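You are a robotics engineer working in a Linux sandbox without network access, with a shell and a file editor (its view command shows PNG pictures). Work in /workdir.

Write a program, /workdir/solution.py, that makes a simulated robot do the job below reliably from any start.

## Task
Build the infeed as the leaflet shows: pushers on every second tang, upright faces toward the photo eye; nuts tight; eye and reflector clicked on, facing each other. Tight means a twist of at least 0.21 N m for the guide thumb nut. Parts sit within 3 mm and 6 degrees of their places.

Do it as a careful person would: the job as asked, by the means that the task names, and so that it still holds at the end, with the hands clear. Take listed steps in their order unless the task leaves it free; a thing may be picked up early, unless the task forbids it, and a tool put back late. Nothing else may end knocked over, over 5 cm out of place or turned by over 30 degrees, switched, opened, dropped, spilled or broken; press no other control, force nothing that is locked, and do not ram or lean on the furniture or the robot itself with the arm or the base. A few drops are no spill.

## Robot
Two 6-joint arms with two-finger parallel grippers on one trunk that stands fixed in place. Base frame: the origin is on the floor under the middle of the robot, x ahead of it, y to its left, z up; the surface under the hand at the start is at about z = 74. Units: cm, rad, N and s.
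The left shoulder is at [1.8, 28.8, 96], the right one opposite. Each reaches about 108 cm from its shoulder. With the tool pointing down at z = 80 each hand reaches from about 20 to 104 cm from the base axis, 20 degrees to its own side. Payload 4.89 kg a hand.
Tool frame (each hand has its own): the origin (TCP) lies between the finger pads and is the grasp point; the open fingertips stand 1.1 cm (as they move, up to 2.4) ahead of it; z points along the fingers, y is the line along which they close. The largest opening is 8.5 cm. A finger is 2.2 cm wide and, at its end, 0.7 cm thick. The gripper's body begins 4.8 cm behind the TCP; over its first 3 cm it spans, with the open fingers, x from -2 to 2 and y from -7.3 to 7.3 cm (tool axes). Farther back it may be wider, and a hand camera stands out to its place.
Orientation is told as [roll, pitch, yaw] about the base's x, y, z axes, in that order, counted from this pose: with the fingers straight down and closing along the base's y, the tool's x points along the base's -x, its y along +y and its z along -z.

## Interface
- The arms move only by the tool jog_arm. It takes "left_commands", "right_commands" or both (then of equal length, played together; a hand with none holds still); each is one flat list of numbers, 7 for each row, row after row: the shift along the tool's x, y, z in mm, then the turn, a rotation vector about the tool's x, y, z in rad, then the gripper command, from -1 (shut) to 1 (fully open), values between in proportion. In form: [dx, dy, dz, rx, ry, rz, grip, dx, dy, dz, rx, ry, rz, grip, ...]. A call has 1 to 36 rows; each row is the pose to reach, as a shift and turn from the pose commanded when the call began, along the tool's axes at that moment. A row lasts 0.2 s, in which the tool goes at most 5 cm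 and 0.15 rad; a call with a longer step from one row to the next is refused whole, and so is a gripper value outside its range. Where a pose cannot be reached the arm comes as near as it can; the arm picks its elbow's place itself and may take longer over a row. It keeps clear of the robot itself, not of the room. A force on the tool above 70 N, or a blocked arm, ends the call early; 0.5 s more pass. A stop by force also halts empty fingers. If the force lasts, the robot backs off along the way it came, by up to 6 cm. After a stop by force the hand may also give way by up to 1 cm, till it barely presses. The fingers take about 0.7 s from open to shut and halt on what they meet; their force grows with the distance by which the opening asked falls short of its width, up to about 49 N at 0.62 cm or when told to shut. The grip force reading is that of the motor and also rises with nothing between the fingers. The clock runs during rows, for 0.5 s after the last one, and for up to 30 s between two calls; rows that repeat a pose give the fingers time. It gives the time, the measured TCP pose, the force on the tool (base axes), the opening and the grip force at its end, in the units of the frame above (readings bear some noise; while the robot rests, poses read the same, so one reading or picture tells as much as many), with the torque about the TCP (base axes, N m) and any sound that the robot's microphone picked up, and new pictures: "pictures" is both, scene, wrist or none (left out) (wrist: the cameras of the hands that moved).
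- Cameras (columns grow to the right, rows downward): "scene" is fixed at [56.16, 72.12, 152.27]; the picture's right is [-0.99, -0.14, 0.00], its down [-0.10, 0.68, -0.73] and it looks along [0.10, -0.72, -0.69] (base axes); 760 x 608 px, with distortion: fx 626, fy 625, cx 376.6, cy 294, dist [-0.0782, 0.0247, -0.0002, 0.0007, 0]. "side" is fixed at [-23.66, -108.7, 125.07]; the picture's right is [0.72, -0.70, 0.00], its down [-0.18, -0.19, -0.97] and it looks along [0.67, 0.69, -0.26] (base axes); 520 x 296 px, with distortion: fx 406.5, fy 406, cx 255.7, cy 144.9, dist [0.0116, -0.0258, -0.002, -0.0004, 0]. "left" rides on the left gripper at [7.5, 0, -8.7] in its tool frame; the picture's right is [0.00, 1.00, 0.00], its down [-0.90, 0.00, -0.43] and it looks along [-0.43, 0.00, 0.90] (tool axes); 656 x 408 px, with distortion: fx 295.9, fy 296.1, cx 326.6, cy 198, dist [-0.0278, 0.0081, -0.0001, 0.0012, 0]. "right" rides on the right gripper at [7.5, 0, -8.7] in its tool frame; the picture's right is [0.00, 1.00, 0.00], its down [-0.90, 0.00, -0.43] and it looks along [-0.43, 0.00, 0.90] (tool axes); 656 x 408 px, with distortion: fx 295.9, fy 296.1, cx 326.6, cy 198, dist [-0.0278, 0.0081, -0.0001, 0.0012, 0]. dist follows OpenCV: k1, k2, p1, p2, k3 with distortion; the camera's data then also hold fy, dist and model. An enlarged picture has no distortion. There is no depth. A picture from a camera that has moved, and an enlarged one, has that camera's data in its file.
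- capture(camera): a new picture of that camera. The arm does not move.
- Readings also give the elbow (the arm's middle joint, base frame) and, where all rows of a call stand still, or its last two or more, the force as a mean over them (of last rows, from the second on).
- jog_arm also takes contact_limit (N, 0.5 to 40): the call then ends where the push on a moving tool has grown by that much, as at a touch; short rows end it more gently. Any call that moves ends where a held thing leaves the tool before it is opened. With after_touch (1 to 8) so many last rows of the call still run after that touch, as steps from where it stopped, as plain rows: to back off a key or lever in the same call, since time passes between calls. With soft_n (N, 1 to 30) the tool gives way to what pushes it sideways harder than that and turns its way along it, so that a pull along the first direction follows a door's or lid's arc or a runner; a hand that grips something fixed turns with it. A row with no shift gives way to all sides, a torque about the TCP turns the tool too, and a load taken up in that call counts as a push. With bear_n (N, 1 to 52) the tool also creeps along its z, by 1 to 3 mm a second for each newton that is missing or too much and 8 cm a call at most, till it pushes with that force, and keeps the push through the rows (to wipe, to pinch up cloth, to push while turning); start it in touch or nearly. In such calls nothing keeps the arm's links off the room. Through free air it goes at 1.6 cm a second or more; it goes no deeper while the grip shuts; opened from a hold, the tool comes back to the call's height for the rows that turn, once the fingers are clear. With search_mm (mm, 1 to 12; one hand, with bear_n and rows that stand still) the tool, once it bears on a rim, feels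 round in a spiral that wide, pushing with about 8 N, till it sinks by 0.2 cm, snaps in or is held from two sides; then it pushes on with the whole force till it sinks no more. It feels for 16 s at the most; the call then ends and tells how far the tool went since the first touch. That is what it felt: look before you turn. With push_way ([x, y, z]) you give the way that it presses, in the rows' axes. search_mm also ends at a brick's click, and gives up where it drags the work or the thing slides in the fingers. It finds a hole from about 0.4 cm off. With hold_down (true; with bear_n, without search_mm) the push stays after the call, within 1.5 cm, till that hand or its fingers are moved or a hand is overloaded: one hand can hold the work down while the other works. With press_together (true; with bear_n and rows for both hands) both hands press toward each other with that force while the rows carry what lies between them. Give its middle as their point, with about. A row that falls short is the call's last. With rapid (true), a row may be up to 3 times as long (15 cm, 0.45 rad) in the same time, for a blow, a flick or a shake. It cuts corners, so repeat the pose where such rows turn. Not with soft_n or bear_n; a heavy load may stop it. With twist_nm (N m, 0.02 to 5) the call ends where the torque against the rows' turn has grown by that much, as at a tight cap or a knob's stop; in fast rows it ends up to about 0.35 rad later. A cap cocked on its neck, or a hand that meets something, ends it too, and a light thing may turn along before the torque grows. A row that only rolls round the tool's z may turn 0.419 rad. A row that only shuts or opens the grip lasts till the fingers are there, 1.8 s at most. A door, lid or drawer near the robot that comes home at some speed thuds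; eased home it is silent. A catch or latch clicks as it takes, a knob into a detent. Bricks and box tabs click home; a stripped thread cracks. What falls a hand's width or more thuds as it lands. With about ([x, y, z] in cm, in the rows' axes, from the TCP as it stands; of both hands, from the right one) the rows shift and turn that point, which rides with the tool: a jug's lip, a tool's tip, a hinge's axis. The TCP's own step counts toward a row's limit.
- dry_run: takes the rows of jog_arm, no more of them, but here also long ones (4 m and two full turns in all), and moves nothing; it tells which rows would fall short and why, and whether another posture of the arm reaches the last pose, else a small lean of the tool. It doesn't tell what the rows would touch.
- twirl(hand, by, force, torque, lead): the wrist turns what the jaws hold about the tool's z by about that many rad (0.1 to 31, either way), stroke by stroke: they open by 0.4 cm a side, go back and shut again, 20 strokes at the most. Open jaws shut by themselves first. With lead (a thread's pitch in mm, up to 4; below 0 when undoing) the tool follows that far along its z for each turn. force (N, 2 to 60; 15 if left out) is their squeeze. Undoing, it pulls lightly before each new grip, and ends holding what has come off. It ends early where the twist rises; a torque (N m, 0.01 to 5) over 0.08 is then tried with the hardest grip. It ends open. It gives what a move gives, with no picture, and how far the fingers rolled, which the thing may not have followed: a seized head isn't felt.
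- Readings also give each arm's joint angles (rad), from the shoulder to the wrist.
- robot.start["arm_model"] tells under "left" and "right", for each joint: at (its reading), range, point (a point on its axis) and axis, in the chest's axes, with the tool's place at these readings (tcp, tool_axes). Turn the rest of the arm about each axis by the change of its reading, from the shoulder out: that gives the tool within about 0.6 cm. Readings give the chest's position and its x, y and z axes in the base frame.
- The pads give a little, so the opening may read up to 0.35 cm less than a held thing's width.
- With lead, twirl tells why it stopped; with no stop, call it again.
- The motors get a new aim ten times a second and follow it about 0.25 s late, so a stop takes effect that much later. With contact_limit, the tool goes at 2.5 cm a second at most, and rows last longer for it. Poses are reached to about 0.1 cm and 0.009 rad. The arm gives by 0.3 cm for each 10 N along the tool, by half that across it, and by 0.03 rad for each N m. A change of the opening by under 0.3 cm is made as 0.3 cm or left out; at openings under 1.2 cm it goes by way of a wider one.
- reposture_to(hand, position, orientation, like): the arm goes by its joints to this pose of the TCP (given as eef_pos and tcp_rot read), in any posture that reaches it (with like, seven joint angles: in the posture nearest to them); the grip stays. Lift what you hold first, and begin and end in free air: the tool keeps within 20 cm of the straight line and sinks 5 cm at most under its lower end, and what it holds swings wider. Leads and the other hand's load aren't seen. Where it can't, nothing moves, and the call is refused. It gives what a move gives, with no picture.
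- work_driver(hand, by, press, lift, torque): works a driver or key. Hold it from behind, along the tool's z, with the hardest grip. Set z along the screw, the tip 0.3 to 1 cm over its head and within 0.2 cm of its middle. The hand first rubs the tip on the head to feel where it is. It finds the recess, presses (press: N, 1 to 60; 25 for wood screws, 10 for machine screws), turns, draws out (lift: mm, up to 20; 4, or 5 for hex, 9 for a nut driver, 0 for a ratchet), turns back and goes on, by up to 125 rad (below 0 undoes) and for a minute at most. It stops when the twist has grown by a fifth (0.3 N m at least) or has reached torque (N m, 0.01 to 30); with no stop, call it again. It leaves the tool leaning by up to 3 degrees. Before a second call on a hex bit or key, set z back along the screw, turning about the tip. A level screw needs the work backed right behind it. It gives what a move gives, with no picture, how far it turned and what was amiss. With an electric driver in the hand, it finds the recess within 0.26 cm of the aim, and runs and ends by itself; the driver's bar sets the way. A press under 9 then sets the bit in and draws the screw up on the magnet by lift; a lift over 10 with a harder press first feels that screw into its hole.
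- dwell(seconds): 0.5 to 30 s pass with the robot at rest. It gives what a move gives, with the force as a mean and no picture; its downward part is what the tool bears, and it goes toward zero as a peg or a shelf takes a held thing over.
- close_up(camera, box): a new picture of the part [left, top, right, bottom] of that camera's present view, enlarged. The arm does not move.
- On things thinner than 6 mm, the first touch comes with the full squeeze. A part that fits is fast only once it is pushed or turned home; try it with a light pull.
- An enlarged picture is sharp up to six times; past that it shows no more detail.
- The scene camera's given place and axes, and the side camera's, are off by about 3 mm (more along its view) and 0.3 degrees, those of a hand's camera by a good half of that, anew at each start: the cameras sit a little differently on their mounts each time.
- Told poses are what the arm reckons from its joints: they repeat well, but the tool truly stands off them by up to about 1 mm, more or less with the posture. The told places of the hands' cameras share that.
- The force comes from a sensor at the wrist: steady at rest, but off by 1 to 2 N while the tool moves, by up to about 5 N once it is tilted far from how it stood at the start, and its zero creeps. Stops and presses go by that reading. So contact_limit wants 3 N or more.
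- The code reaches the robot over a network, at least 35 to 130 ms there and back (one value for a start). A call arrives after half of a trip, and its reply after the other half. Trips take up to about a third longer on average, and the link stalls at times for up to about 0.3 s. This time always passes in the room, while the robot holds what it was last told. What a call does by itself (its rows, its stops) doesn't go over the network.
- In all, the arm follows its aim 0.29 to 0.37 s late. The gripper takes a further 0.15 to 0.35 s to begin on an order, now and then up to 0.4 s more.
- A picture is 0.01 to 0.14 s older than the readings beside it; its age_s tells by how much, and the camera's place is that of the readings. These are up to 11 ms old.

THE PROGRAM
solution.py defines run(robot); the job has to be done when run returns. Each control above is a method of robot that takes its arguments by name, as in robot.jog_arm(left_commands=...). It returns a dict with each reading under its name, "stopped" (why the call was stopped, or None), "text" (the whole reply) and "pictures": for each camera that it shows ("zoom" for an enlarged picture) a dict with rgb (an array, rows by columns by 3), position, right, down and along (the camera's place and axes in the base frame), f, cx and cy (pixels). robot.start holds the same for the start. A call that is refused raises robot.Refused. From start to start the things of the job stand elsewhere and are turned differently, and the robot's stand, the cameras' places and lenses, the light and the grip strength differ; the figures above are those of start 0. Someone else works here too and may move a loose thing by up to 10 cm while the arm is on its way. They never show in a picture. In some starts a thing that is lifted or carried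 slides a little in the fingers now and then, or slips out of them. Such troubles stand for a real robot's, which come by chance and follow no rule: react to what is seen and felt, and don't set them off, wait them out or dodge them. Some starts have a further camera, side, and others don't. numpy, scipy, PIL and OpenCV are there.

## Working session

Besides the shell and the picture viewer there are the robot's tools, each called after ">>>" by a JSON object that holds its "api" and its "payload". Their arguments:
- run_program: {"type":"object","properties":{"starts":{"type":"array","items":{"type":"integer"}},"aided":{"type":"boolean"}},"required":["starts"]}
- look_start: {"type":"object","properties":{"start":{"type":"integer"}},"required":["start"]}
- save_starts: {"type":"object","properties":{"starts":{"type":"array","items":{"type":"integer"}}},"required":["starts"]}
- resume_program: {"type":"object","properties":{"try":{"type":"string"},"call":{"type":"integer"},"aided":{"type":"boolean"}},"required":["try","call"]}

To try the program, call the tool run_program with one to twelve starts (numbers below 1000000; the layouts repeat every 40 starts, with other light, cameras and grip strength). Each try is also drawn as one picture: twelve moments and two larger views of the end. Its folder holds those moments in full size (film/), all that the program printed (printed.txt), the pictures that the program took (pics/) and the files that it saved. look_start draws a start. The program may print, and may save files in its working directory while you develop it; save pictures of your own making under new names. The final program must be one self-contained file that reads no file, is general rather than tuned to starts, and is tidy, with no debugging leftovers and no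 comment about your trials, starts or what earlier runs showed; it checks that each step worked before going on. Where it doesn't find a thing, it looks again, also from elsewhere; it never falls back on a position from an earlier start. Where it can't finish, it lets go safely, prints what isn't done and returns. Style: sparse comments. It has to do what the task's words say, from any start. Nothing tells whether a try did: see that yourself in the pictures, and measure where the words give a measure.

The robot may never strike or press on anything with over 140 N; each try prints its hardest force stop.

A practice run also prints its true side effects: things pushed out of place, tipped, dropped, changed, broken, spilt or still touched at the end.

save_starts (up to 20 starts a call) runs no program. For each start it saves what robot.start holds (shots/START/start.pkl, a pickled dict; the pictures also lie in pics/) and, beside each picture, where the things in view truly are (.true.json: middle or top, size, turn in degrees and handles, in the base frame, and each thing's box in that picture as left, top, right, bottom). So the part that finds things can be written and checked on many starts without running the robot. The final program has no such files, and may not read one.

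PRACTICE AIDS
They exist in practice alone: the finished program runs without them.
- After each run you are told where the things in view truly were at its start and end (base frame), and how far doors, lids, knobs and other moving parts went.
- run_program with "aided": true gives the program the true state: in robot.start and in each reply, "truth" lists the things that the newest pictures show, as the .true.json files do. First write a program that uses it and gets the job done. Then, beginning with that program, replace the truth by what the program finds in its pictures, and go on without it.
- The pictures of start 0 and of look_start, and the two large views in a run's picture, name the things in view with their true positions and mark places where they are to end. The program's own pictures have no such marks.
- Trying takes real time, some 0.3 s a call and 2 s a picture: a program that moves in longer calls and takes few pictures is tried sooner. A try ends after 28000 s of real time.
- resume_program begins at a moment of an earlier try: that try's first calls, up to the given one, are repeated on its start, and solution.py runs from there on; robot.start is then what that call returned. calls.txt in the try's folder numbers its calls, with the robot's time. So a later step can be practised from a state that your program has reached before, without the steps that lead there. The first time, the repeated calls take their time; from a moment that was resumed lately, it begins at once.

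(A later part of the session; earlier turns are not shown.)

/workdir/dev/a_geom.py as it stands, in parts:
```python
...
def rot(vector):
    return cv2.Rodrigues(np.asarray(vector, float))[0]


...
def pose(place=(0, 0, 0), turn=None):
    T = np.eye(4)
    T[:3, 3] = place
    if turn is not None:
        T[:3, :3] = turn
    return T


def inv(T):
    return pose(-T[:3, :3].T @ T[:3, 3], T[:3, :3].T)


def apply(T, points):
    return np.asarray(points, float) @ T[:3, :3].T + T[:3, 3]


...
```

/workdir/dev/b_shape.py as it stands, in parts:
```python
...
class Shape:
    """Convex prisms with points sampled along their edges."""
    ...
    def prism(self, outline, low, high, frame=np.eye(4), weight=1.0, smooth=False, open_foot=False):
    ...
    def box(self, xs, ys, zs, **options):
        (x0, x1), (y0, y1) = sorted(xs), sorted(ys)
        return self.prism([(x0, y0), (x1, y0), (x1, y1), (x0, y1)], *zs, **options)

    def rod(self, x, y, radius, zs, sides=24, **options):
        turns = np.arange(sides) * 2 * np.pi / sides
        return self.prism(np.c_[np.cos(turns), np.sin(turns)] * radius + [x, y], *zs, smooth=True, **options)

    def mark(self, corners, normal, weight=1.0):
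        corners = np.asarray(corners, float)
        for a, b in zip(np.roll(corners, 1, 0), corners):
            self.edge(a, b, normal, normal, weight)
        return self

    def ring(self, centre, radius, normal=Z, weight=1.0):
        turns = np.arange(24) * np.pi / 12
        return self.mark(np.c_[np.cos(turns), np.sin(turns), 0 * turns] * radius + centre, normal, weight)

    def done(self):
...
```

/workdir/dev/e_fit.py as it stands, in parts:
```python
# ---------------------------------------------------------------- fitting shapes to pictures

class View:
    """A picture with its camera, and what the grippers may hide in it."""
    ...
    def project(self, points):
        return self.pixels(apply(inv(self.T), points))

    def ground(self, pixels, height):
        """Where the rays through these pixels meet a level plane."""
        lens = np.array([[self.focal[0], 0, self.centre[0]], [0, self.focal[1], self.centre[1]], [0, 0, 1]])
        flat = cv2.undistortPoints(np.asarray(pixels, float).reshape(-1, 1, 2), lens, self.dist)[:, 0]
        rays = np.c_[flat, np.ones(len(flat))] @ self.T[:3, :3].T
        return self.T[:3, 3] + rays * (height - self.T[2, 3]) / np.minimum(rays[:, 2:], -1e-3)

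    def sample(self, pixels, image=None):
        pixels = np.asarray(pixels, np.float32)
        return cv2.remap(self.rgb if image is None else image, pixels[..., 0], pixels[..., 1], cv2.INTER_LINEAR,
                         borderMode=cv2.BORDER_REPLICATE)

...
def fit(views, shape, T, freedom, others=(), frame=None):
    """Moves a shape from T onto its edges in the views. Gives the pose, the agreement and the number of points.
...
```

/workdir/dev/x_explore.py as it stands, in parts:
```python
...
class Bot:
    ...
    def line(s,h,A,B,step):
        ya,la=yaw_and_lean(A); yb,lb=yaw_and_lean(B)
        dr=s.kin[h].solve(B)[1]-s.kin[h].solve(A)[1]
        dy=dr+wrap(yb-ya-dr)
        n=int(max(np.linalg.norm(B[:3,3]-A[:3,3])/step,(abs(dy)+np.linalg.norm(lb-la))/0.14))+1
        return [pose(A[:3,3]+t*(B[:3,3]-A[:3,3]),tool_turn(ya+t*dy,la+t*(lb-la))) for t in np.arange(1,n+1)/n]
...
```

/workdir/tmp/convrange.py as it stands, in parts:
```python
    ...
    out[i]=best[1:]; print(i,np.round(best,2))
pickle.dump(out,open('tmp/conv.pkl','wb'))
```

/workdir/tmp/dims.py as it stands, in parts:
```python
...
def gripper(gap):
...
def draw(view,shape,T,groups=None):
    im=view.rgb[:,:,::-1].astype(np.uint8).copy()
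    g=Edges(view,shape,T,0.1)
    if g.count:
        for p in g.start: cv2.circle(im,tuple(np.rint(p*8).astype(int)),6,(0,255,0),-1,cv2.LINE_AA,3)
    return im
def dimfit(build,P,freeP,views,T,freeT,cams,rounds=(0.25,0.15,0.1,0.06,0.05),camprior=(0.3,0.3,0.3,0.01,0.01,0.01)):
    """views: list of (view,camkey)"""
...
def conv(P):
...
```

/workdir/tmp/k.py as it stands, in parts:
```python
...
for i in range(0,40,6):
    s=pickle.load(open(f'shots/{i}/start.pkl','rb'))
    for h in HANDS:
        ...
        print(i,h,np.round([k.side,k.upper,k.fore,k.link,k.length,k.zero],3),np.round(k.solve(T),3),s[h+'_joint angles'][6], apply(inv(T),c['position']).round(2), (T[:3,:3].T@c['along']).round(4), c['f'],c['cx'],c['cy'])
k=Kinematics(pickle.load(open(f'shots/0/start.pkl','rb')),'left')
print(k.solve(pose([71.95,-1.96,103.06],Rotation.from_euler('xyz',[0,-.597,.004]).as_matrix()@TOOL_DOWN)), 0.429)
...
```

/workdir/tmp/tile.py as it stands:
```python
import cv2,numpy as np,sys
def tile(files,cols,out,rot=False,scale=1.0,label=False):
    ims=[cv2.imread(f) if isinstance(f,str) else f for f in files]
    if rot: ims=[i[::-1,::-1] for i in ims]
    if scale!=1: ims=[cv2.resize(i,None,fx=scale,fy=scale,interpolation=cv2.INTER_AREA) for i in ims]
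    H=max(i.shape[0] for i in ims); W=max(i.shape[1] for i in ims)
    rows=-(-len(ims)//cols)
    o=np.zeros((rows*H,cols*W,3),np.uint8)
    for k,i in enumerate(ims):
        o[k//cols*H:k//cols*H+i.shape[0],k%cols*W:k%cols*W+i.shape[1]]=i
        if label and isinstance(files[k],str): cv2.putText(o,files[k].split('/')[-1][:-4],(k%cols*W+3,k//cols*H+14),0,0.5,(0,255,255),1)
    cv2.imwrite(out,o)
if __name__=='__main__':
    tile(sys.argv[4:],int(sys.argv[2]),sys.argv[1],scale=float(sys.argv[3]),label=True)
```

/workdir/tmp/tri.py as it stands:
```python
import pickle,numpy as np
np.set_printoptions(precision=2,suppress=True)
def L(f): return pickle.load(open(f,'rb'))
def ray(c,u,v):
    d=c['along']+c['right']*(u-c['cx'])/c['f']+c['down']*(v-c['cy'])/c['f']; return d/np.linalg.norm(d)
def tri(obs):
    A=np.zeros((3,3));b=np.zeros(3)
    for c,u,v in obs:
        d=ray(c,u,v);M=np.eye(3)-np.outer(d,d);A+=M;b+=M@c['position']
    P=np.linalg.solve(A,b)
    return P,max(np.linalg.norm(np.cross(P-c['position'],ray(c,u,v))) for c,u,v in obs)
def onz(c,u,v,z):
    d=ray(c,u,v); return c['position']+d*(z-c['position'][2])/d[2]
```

View /workdir/tmp/a.png

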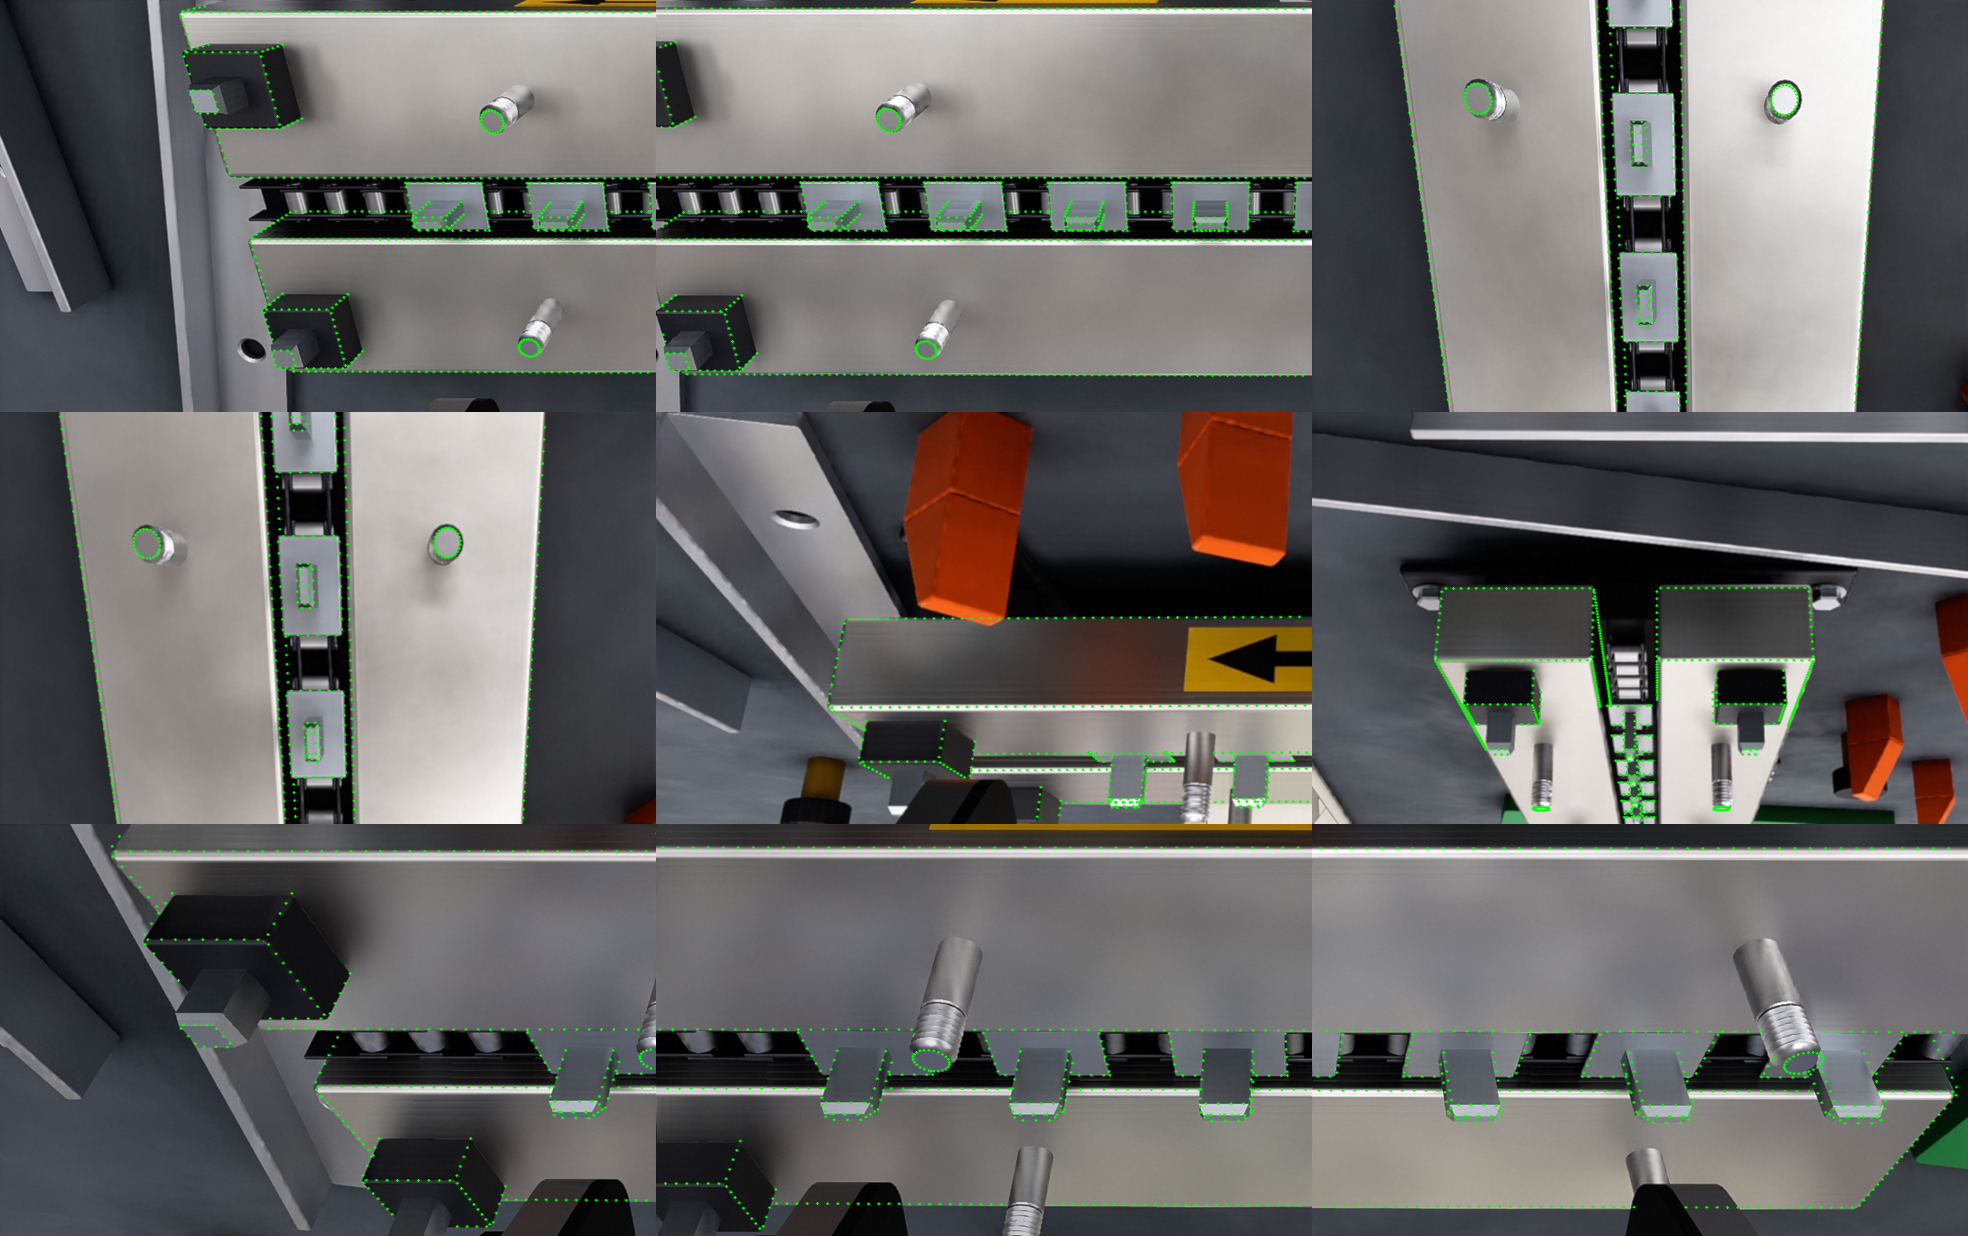

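```bash
cd /workdir; cat > tmp/dims2.py <<'E'
import sys; sys.path.insert(0,'tmp')
from dims import *
P,T,cams=pickle.load(open('tmp/convfit.pkl','rb'))
d=pickle.load(open('runs/006_start0/data.pkl','rb'))
views=[(View(p,blockers=[(gripper(8.53),p['tools'][p['hand']])]),p['hand']) for k,p in d.items() if '_z' in k or k in('side00','side01','side10')]
for k in range(4): views.append((View(pickle.load(open(f'runs/005_start0/convs{k}.pkl','rb'))),'left'))
P={k:v*3.81/P['pitch'] for k,v in P.items()}
for k in cams: cams[k][2,3]-=0.45
P,T,cams=dimfit(conv,P,[k for k in P if k not in('gu','gv','gz','sr','pitch')],views,T,[.3,.3,.3,.003,.003,.02],cams,rounds=(.15,.1,.07,.05,.04,.04))
pickle.dump((P,T,cams),open('tmp/convfit2.pkl','wb'))
SIDE=pose(turn=rot(X*np.pi/2))   # prism outline in x,z
FRONT=pose(turn=np.array([[0,1,0],[0,0,1],[1,0,0]]).T)  # outline in y,z; axis x
def pusher(P): return Shape(.12).prism([(-P['a'],0),(P['a'],0),(P['a'],P['h']),(P['t'],P['h']),(-P['a'],P['k'])],-P['w'],P['w'],SIDE).done()
def nut(P): return Shape(.12).rod(0,0,P['r'],(P['k'],P['h'])).rod(0,0,P['s'],(0,P['k'])).ring((0,0,P['h']),P['b']).done()
def eye(P):
    s=Shape(.12).box((-P['a'],P['a']),(-P['w'],P['w']),(0,P['h'])).rod(0,P['lz'],P['lr'],(P['a'],P['lx']),frame=FRONT).rod(0,P['gz'],P['gr'],(-P['gx'],-P['a']),frame=FRONT)
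    return s.mark([(P['sx']+i*P['sa'],j*P['sw'],0) for i,j in((1,1),(-1,1),(-1,-1),(1,-1))],-Z).done()
def refl(P):
    s=Shape(.12).box((-P['a'],P['a']),(-P['w'],P['w']),(0,P['h'])).box((P['a'],P['px']),(-P['pw'],P['pw']),(P['p0'],P['p1']))
    return s.mark([(P['sx']+i*P['sa'],j*P['sw'],0) for i,j in((1,1),(-1,1),(-1,-1),(1,-1))],-Z).done()
def guide(P):
    s=Shape(.2).box((-13.5,13.5),(-P['o'],P['i']-P['t']),(0,P['f'])).box((-13.5,13.5),(P['i']-P['t'],P['i']),(0,P['h']))
    for k in(1,-1): s.ring((k*8.5,0,P['f']),P['r'])
    return s.done()
ims=[]
def go(name,build,P,T,fixed=()):
    vs=[(View(pickle.load(open(f'runs/005_start0/{name}{k}.pkl','rb')),cams['right']),'right') for k in range(4)]
    T,a,n=fit([v for v,_ in vs],build(P),T,[.6,.6,0,0,0,.2 if name not in('guide',) else .02]); print(name,a,n)
    P,T,_=dimfit(build,P,[k for k in P if k not in fixed],vs,T,[.3,.3,.3,0,0,.1],dict(cams),rounds=(.15,.1,.06,.04),camprior=[1e-5]*6)
    print('middle',apply(T,build(P).middle))
    ims.extend(draw(vs[k][0],build(P),T)[:,130:520] for k in (0,2,3))
go('push',pusher,dict(a=1.1,h=4.6,t=.45,k=2.2,w=.8),pose([58.4,-9,74],rot(Z*np.radians(151))))
go('nut',nut,dict(r=1.35,k=2,h=3.2,s=.7,b=.48),pose([56.1,-38.4,74]))
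def lying(c,up,front,h=1.8): 
    R=np.column_stack([front,np.cross(up,front),up]); return pose(np.array(c)-up*h,R)
hv=lambda a: np.array([np.cos(np.radians(a)),np.sin(np.radians(a)),0])
go('eye',eye,dict(a=1.2,w=1.2,h=3.6,lz=2.3,lr=.8,lx=1.55,gz=2.7,gr=.35,gx=2,sx=0,sa=.6,sw=.6),lying([73.15,-52.25,75.2],hv(-130),hv(-40)))
go('refl',refl,dict(a=.9,w=1.2,h=3.6,px=1.15,pw=1,p0=1.3,p1=3.4,sx=0,sa=.55,sw=.55),lying([77.5,-41.4,74.9],hv(85),Z))
go('guide',guide,dict(o=1.2,i=1.8,t=.3,f=.3,h=2.1,r=.55),pose([65.4,-31.8,74],rot(Z*np.radians(-1))))
tile(ims,5,'tmp/a.png')
E
time python3 tmp/dims2.py
```

```text
Traceback (most recent call last):
  File "/workdir/tmp/dims2.py", line 9, in <module>
    P,T,cams=dimfit(conv,P,[k for k in P if k not in('gu','gv','gz','sr','pitch')],views,T,[.3,.3,.3,.003,.003,.02],cams,rounds=(.15,.1,.07,.05,.04,.04))
             ~~~~~~^^^^^^^^^^^^^^^^^^^^^^^^^^^^^^^^^^^^^^^^^^^^^^^^^^^^^^^^^^^^^^^^^^^^^^^^^^^^^^^^^^^^^^^^^^^^^^^^^^^^^^^^^^^^^^^^^^^^^^^^^^^^^^^^^^^^^^
  File "/workdir/tmp/dims.py", line 25, in dimfit
    sh=build(P); dP=[(build({**P,n:P[n]+1e-4}).points-sh.points)/1e-4 for n in freeP]
                      ~~~~~~~~~~~~~~~~~~~~~~~~~~~~~~~^~~~~~~~~~
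ValueError: operands could not be broadcast together with shapes (2242,3) (2228,3) 

real	0m1.074s
user	0m1.114s
sys	0m0.163s
```

View /workdir/tmp/a.png

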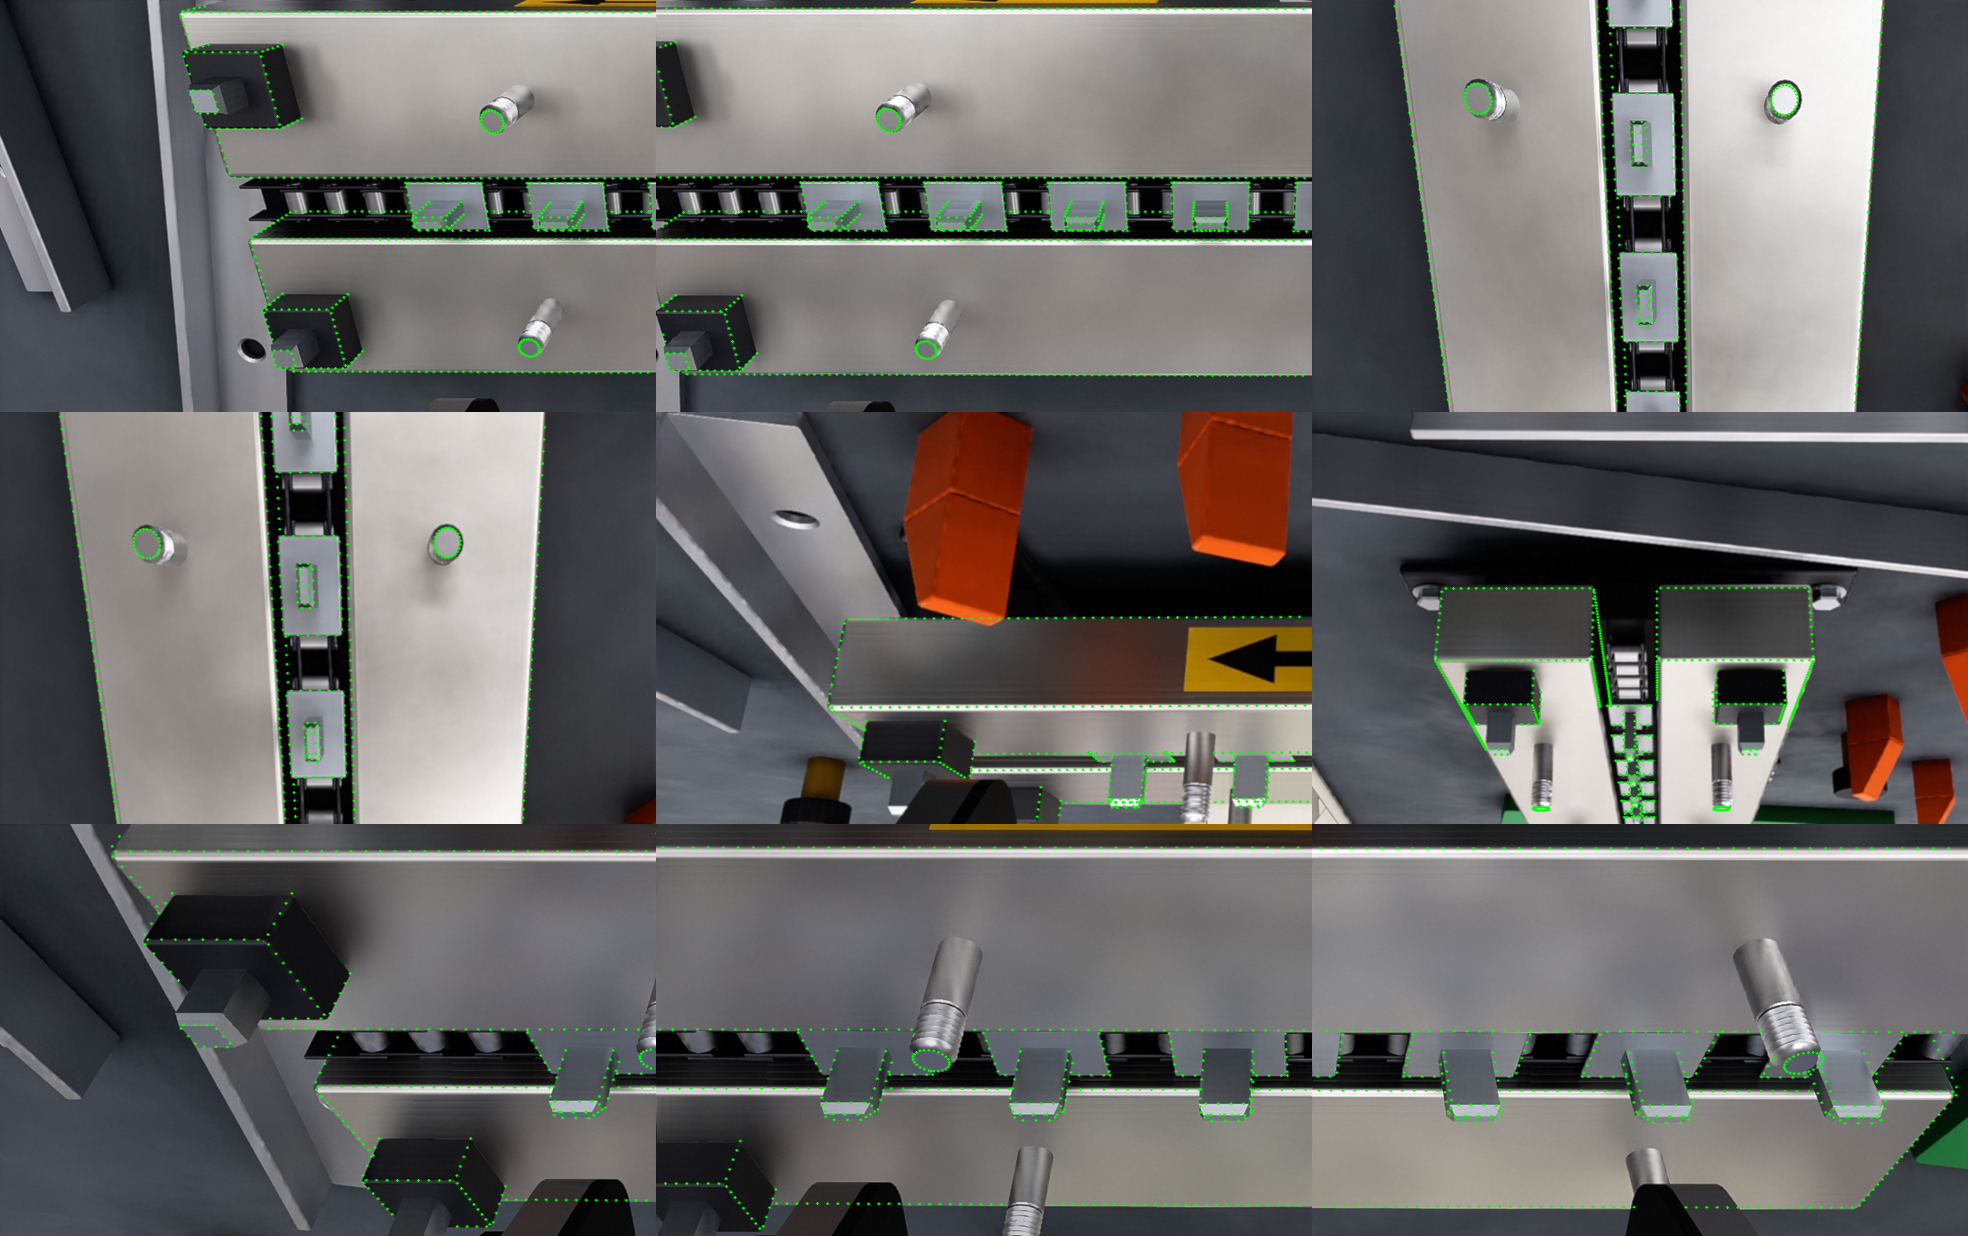

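```bash
cd /workdir; sed -i 's/P\[n\]+1e-4}).points-sh.points)\/1e-4/P[n]+1e-8}).points-sh.points)\/1e-8/' tmp/dims.py; time python3 tmp/dims2.py
```

```text
{'u0': -14.421, 'u1': 17.898, 'vi': 1.027, 'vo': 5.966, 'zb': -2.503, 'pu': 16.196, 'pv': 3.993, 'bu': 1.064, 'bv': 1.083, 'bz': 1.257, 'gu': 0.458, 'gv': 0.458, 'gz': 2.441, 'gtu': 0.303, 'gtv': 0.306, 'gtz': 2.515, 'su': 8.488, 'sv': 3.498, 'sr': 0.407, 'sz': 2.625, 'str': 0.301, 'pitch': 3.81, 'tu0': -0.001, 'plu': 1.19, 'plv': 0.796, 'plz': -0.225, 'tu': 0.504, 'tv': 0.205, 'tz': 1.208, 'ttu': 0.406, 'ttv': 0.107, 'ttz': 1.411}
T [73.995 -3.304 78.407] [  0.158   0.024 -90.056]
left [-0.083  0.366  0.068] [-0.097 -0.12  -0.05 ]
right [ 0.273  0.03  -0.118] [ 0.186 -0.155  0.126]
agree [0.82 0.84 0.85 0.78 0.79 0.74 0.83 0.83 0.8  0.82 0.82 0.76 0.7  0.78 0.71 0.75 0.75 0.69 0.85 0.84 0.77 0.84 0.81 0.71 0.58 0.6  0.59 0.69 0.77
 0.86 0.75]
push 0.6252794042919756 684
{'a': 1.077, 'h': 4.538, 't': 0.49, 'k': 2.104, 'w': 0.791}
T [58.415 -8.972 74.065] [ -0.     -0.    151.451]
right [ 0.273  0.03  -0.118] [ 0.186 -0.155  0.126]
agree [0.9  0.76 0.79 0.47]
middle [58.415 -8.972 76.334]
nut 0.6453640537411734 659
{'r': 1.395, 'k': 2.13, 'h': 3.147, 's': 0.793, 'b': 0.483}
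T [ 56.107 -38.388  73.986] [-0.    -0.    -5.516]
right [ 0.273  0.03  -0.118] [ 0.186 -0.155  0.126]
agree [0.82 0.81 0.79 0.82]
middle [ 56.107 -38.388  75.559]
eye 0.6342421211188759 959
{'a': 1.188, 'w': 1.159, 'h': 3.595, 'lz': 2.344, 'lr': 0.717, 'lx': 1.602, 'gz': 2.564, 'gr': 0.364, 'gx': 1.973, 'sx': 0.074, 'sa': 0.563, 'sw': 0.485}
T [ 74.356 -50.903  75.229] [ 85.489 -33.187 -33.187]
right [ 0.273  0.03  -0.118] [ 0.186 -0.155  0.126]
agree [0.88 0.77 0.69 0.7 ]
middle [ 73.006 -52.104  75.229]
refl 0.6988596651365029 937
{'a': 0.857, 'w': 1.194, 'h': 3.586, 'px': 1.215, 'pw': 0.991, 'p0': 1.213, 'p1': 3.38, 'sx': -0.019, 'sa': 0.56, 'sw': 0.562}
T [ 77.348 -43.128  74.933] [-72.865 -66.903 -72.865]
right [ 0.273  0.03  -0.118] [ 0.187 -0.155  0.126]
agree [0.64 0.94 0.9  0.92]
middle [ 77.501 -41.342  75.112]
guide 0.5815063115375807 670
{'o': 1.254, 'i': 1.735, 't': 0.374, 'f': 0.362, 'h': 2.043, 'r': 0.494}
T [ 65.323 -31.726  74.041] [-0.     0.    -0.896]
right [ 0.273  0.03  -0.118] [ 0.186 -0.155  0.126]
agree [0.77 0.86 0.92 0.84]
middle [ 65.326 -31.485  75.062]
real	0m19.294s
user	0m25.553s
sys	0m0.220s
```

```bash
cd /workdir; cat > tmp/orth.py <<'E'
import sys; sys.path.insert(0,'tmp')
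from dims import *
C=pickle.load(open('tmp/conv.pkl','rb'))
ims=[]
res=.33
for i in (0,2,6,8,10,14,16,19,23,27,32,35):
    s=pickle.load(open(f'shots/{i}/start.pkl','rb')); v=View(s['pictures']['scene'])
    P=np.stack(list(np.meshgrid(np.arange(135,35,-res),np.arange(95,-95,-res),indexing='ij'))+[np.full((304,576),74.)],-1)
    im=v.sample(v.project(P))[:,:,::-1].astype(np.uint8).copy()
    for x in range(40,131,10): cv2.putText(im,str(x),(0,int((135-x)/res)+4),0,.35,(0,255,255),1); cv2.line(im,(22,int((135-x)/res)),(34,int((135-x)/res)),(0,255,255))
    for y in range(-80,81,20): cv2.putText(im,str(y),(int((95-y)/res)-8,300),0,.35,(0,255,255),1)
    cv2.putText(im,f'{i} conv {C[i][0]:.0f},{C[i][1]:.0f}',(40,16),0,.6,(0,0,255),2)
    ims.append(im)
tile(ims,3,'tmp/a.png')
print([(i,round(c[0],1),round(c[1],1)) for i,c in C.items()])
from tri import tri
s=pickle.load(open(f'shots/0/start.pkl','rb')); v=View(s['pictures']['scene'])
L=pose([102.1,3,74],rot(Z*np.radians(-98)))
for px,side in (((161,431),-21),((1,272),-21),((177,124),21),((271,257),21),((55,402),-21)):
    o=apply(inv(L),v.T[:3,3]); g=apply(inv(L),v.ground([px],74)[0]); r=g-o
    print(o+r*(side-o[0])/r[0], g)
E
python3 tmp/orth.py | sed 's/np.float64//g'
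```

```text
[(0, (74.0), (-1.6)), (1, (78.8), (3.0)), (2, (84.2), (6.8)), (3, (74.0), (7.0)), (4, (74.0), (-2.4)), (5, (79.0), (-6.8)), (6, (73.6), (17.0)), (7, (79.2), (1.6)), (8, (74.0), (6.8)), (9, (79.2), (1.8)), (10, (83.6), (3.0)), (11, (79.6), (8.8)), (12, (84.0), (12.0)), (13, (74.0), (7.8)), (14, (74.2), (-3.4)), (15, (74.2), (-3.0)), (16, (78.6), (1.8)), (17, (79.0), (8.8)), (18, (78.6), (17.0)), (19, (79.2), (11.8)), (20, (74.0), (16.8)), (21, (74.0), (11.8)), (22, (73.8), (11.6)), (23, (84.0), (13.6)), (24, (74.0), (-0.8)), (25, (88.8), (1.8)), (26, (78.4), (16.6)), (27, (79.4), (22.8)), (28, (83.8), (-1.8)), (29, (74.0), (-3.0)), (30, (73.8), (-2.8)), (31, (83.6), (2.0)), (32, (79.2), (12.0)), (33, (84.2), (-2.0)), (34, (74.0), (11.6)), (35, (73.8), (6.6)), (36, (74.0), (16.8)), (37, (79.0), (-7.8)), (38, (78.6), (17.0)), (39, (74.2), (19.2))]
[-21.   -10.13   1.33] [-20.29  -9.35   0.  ]
[-21.     5.05  28.75] [ 2.84 39.98  0.  ]
[21.    4.66 26.98] [64.7  36.11  0.  ]
[21.   -9.59  0.63] [21.68 -9.22  0.  ]
[-21.     8.81   0.96] [-20.49   9.61   0.  ]
```

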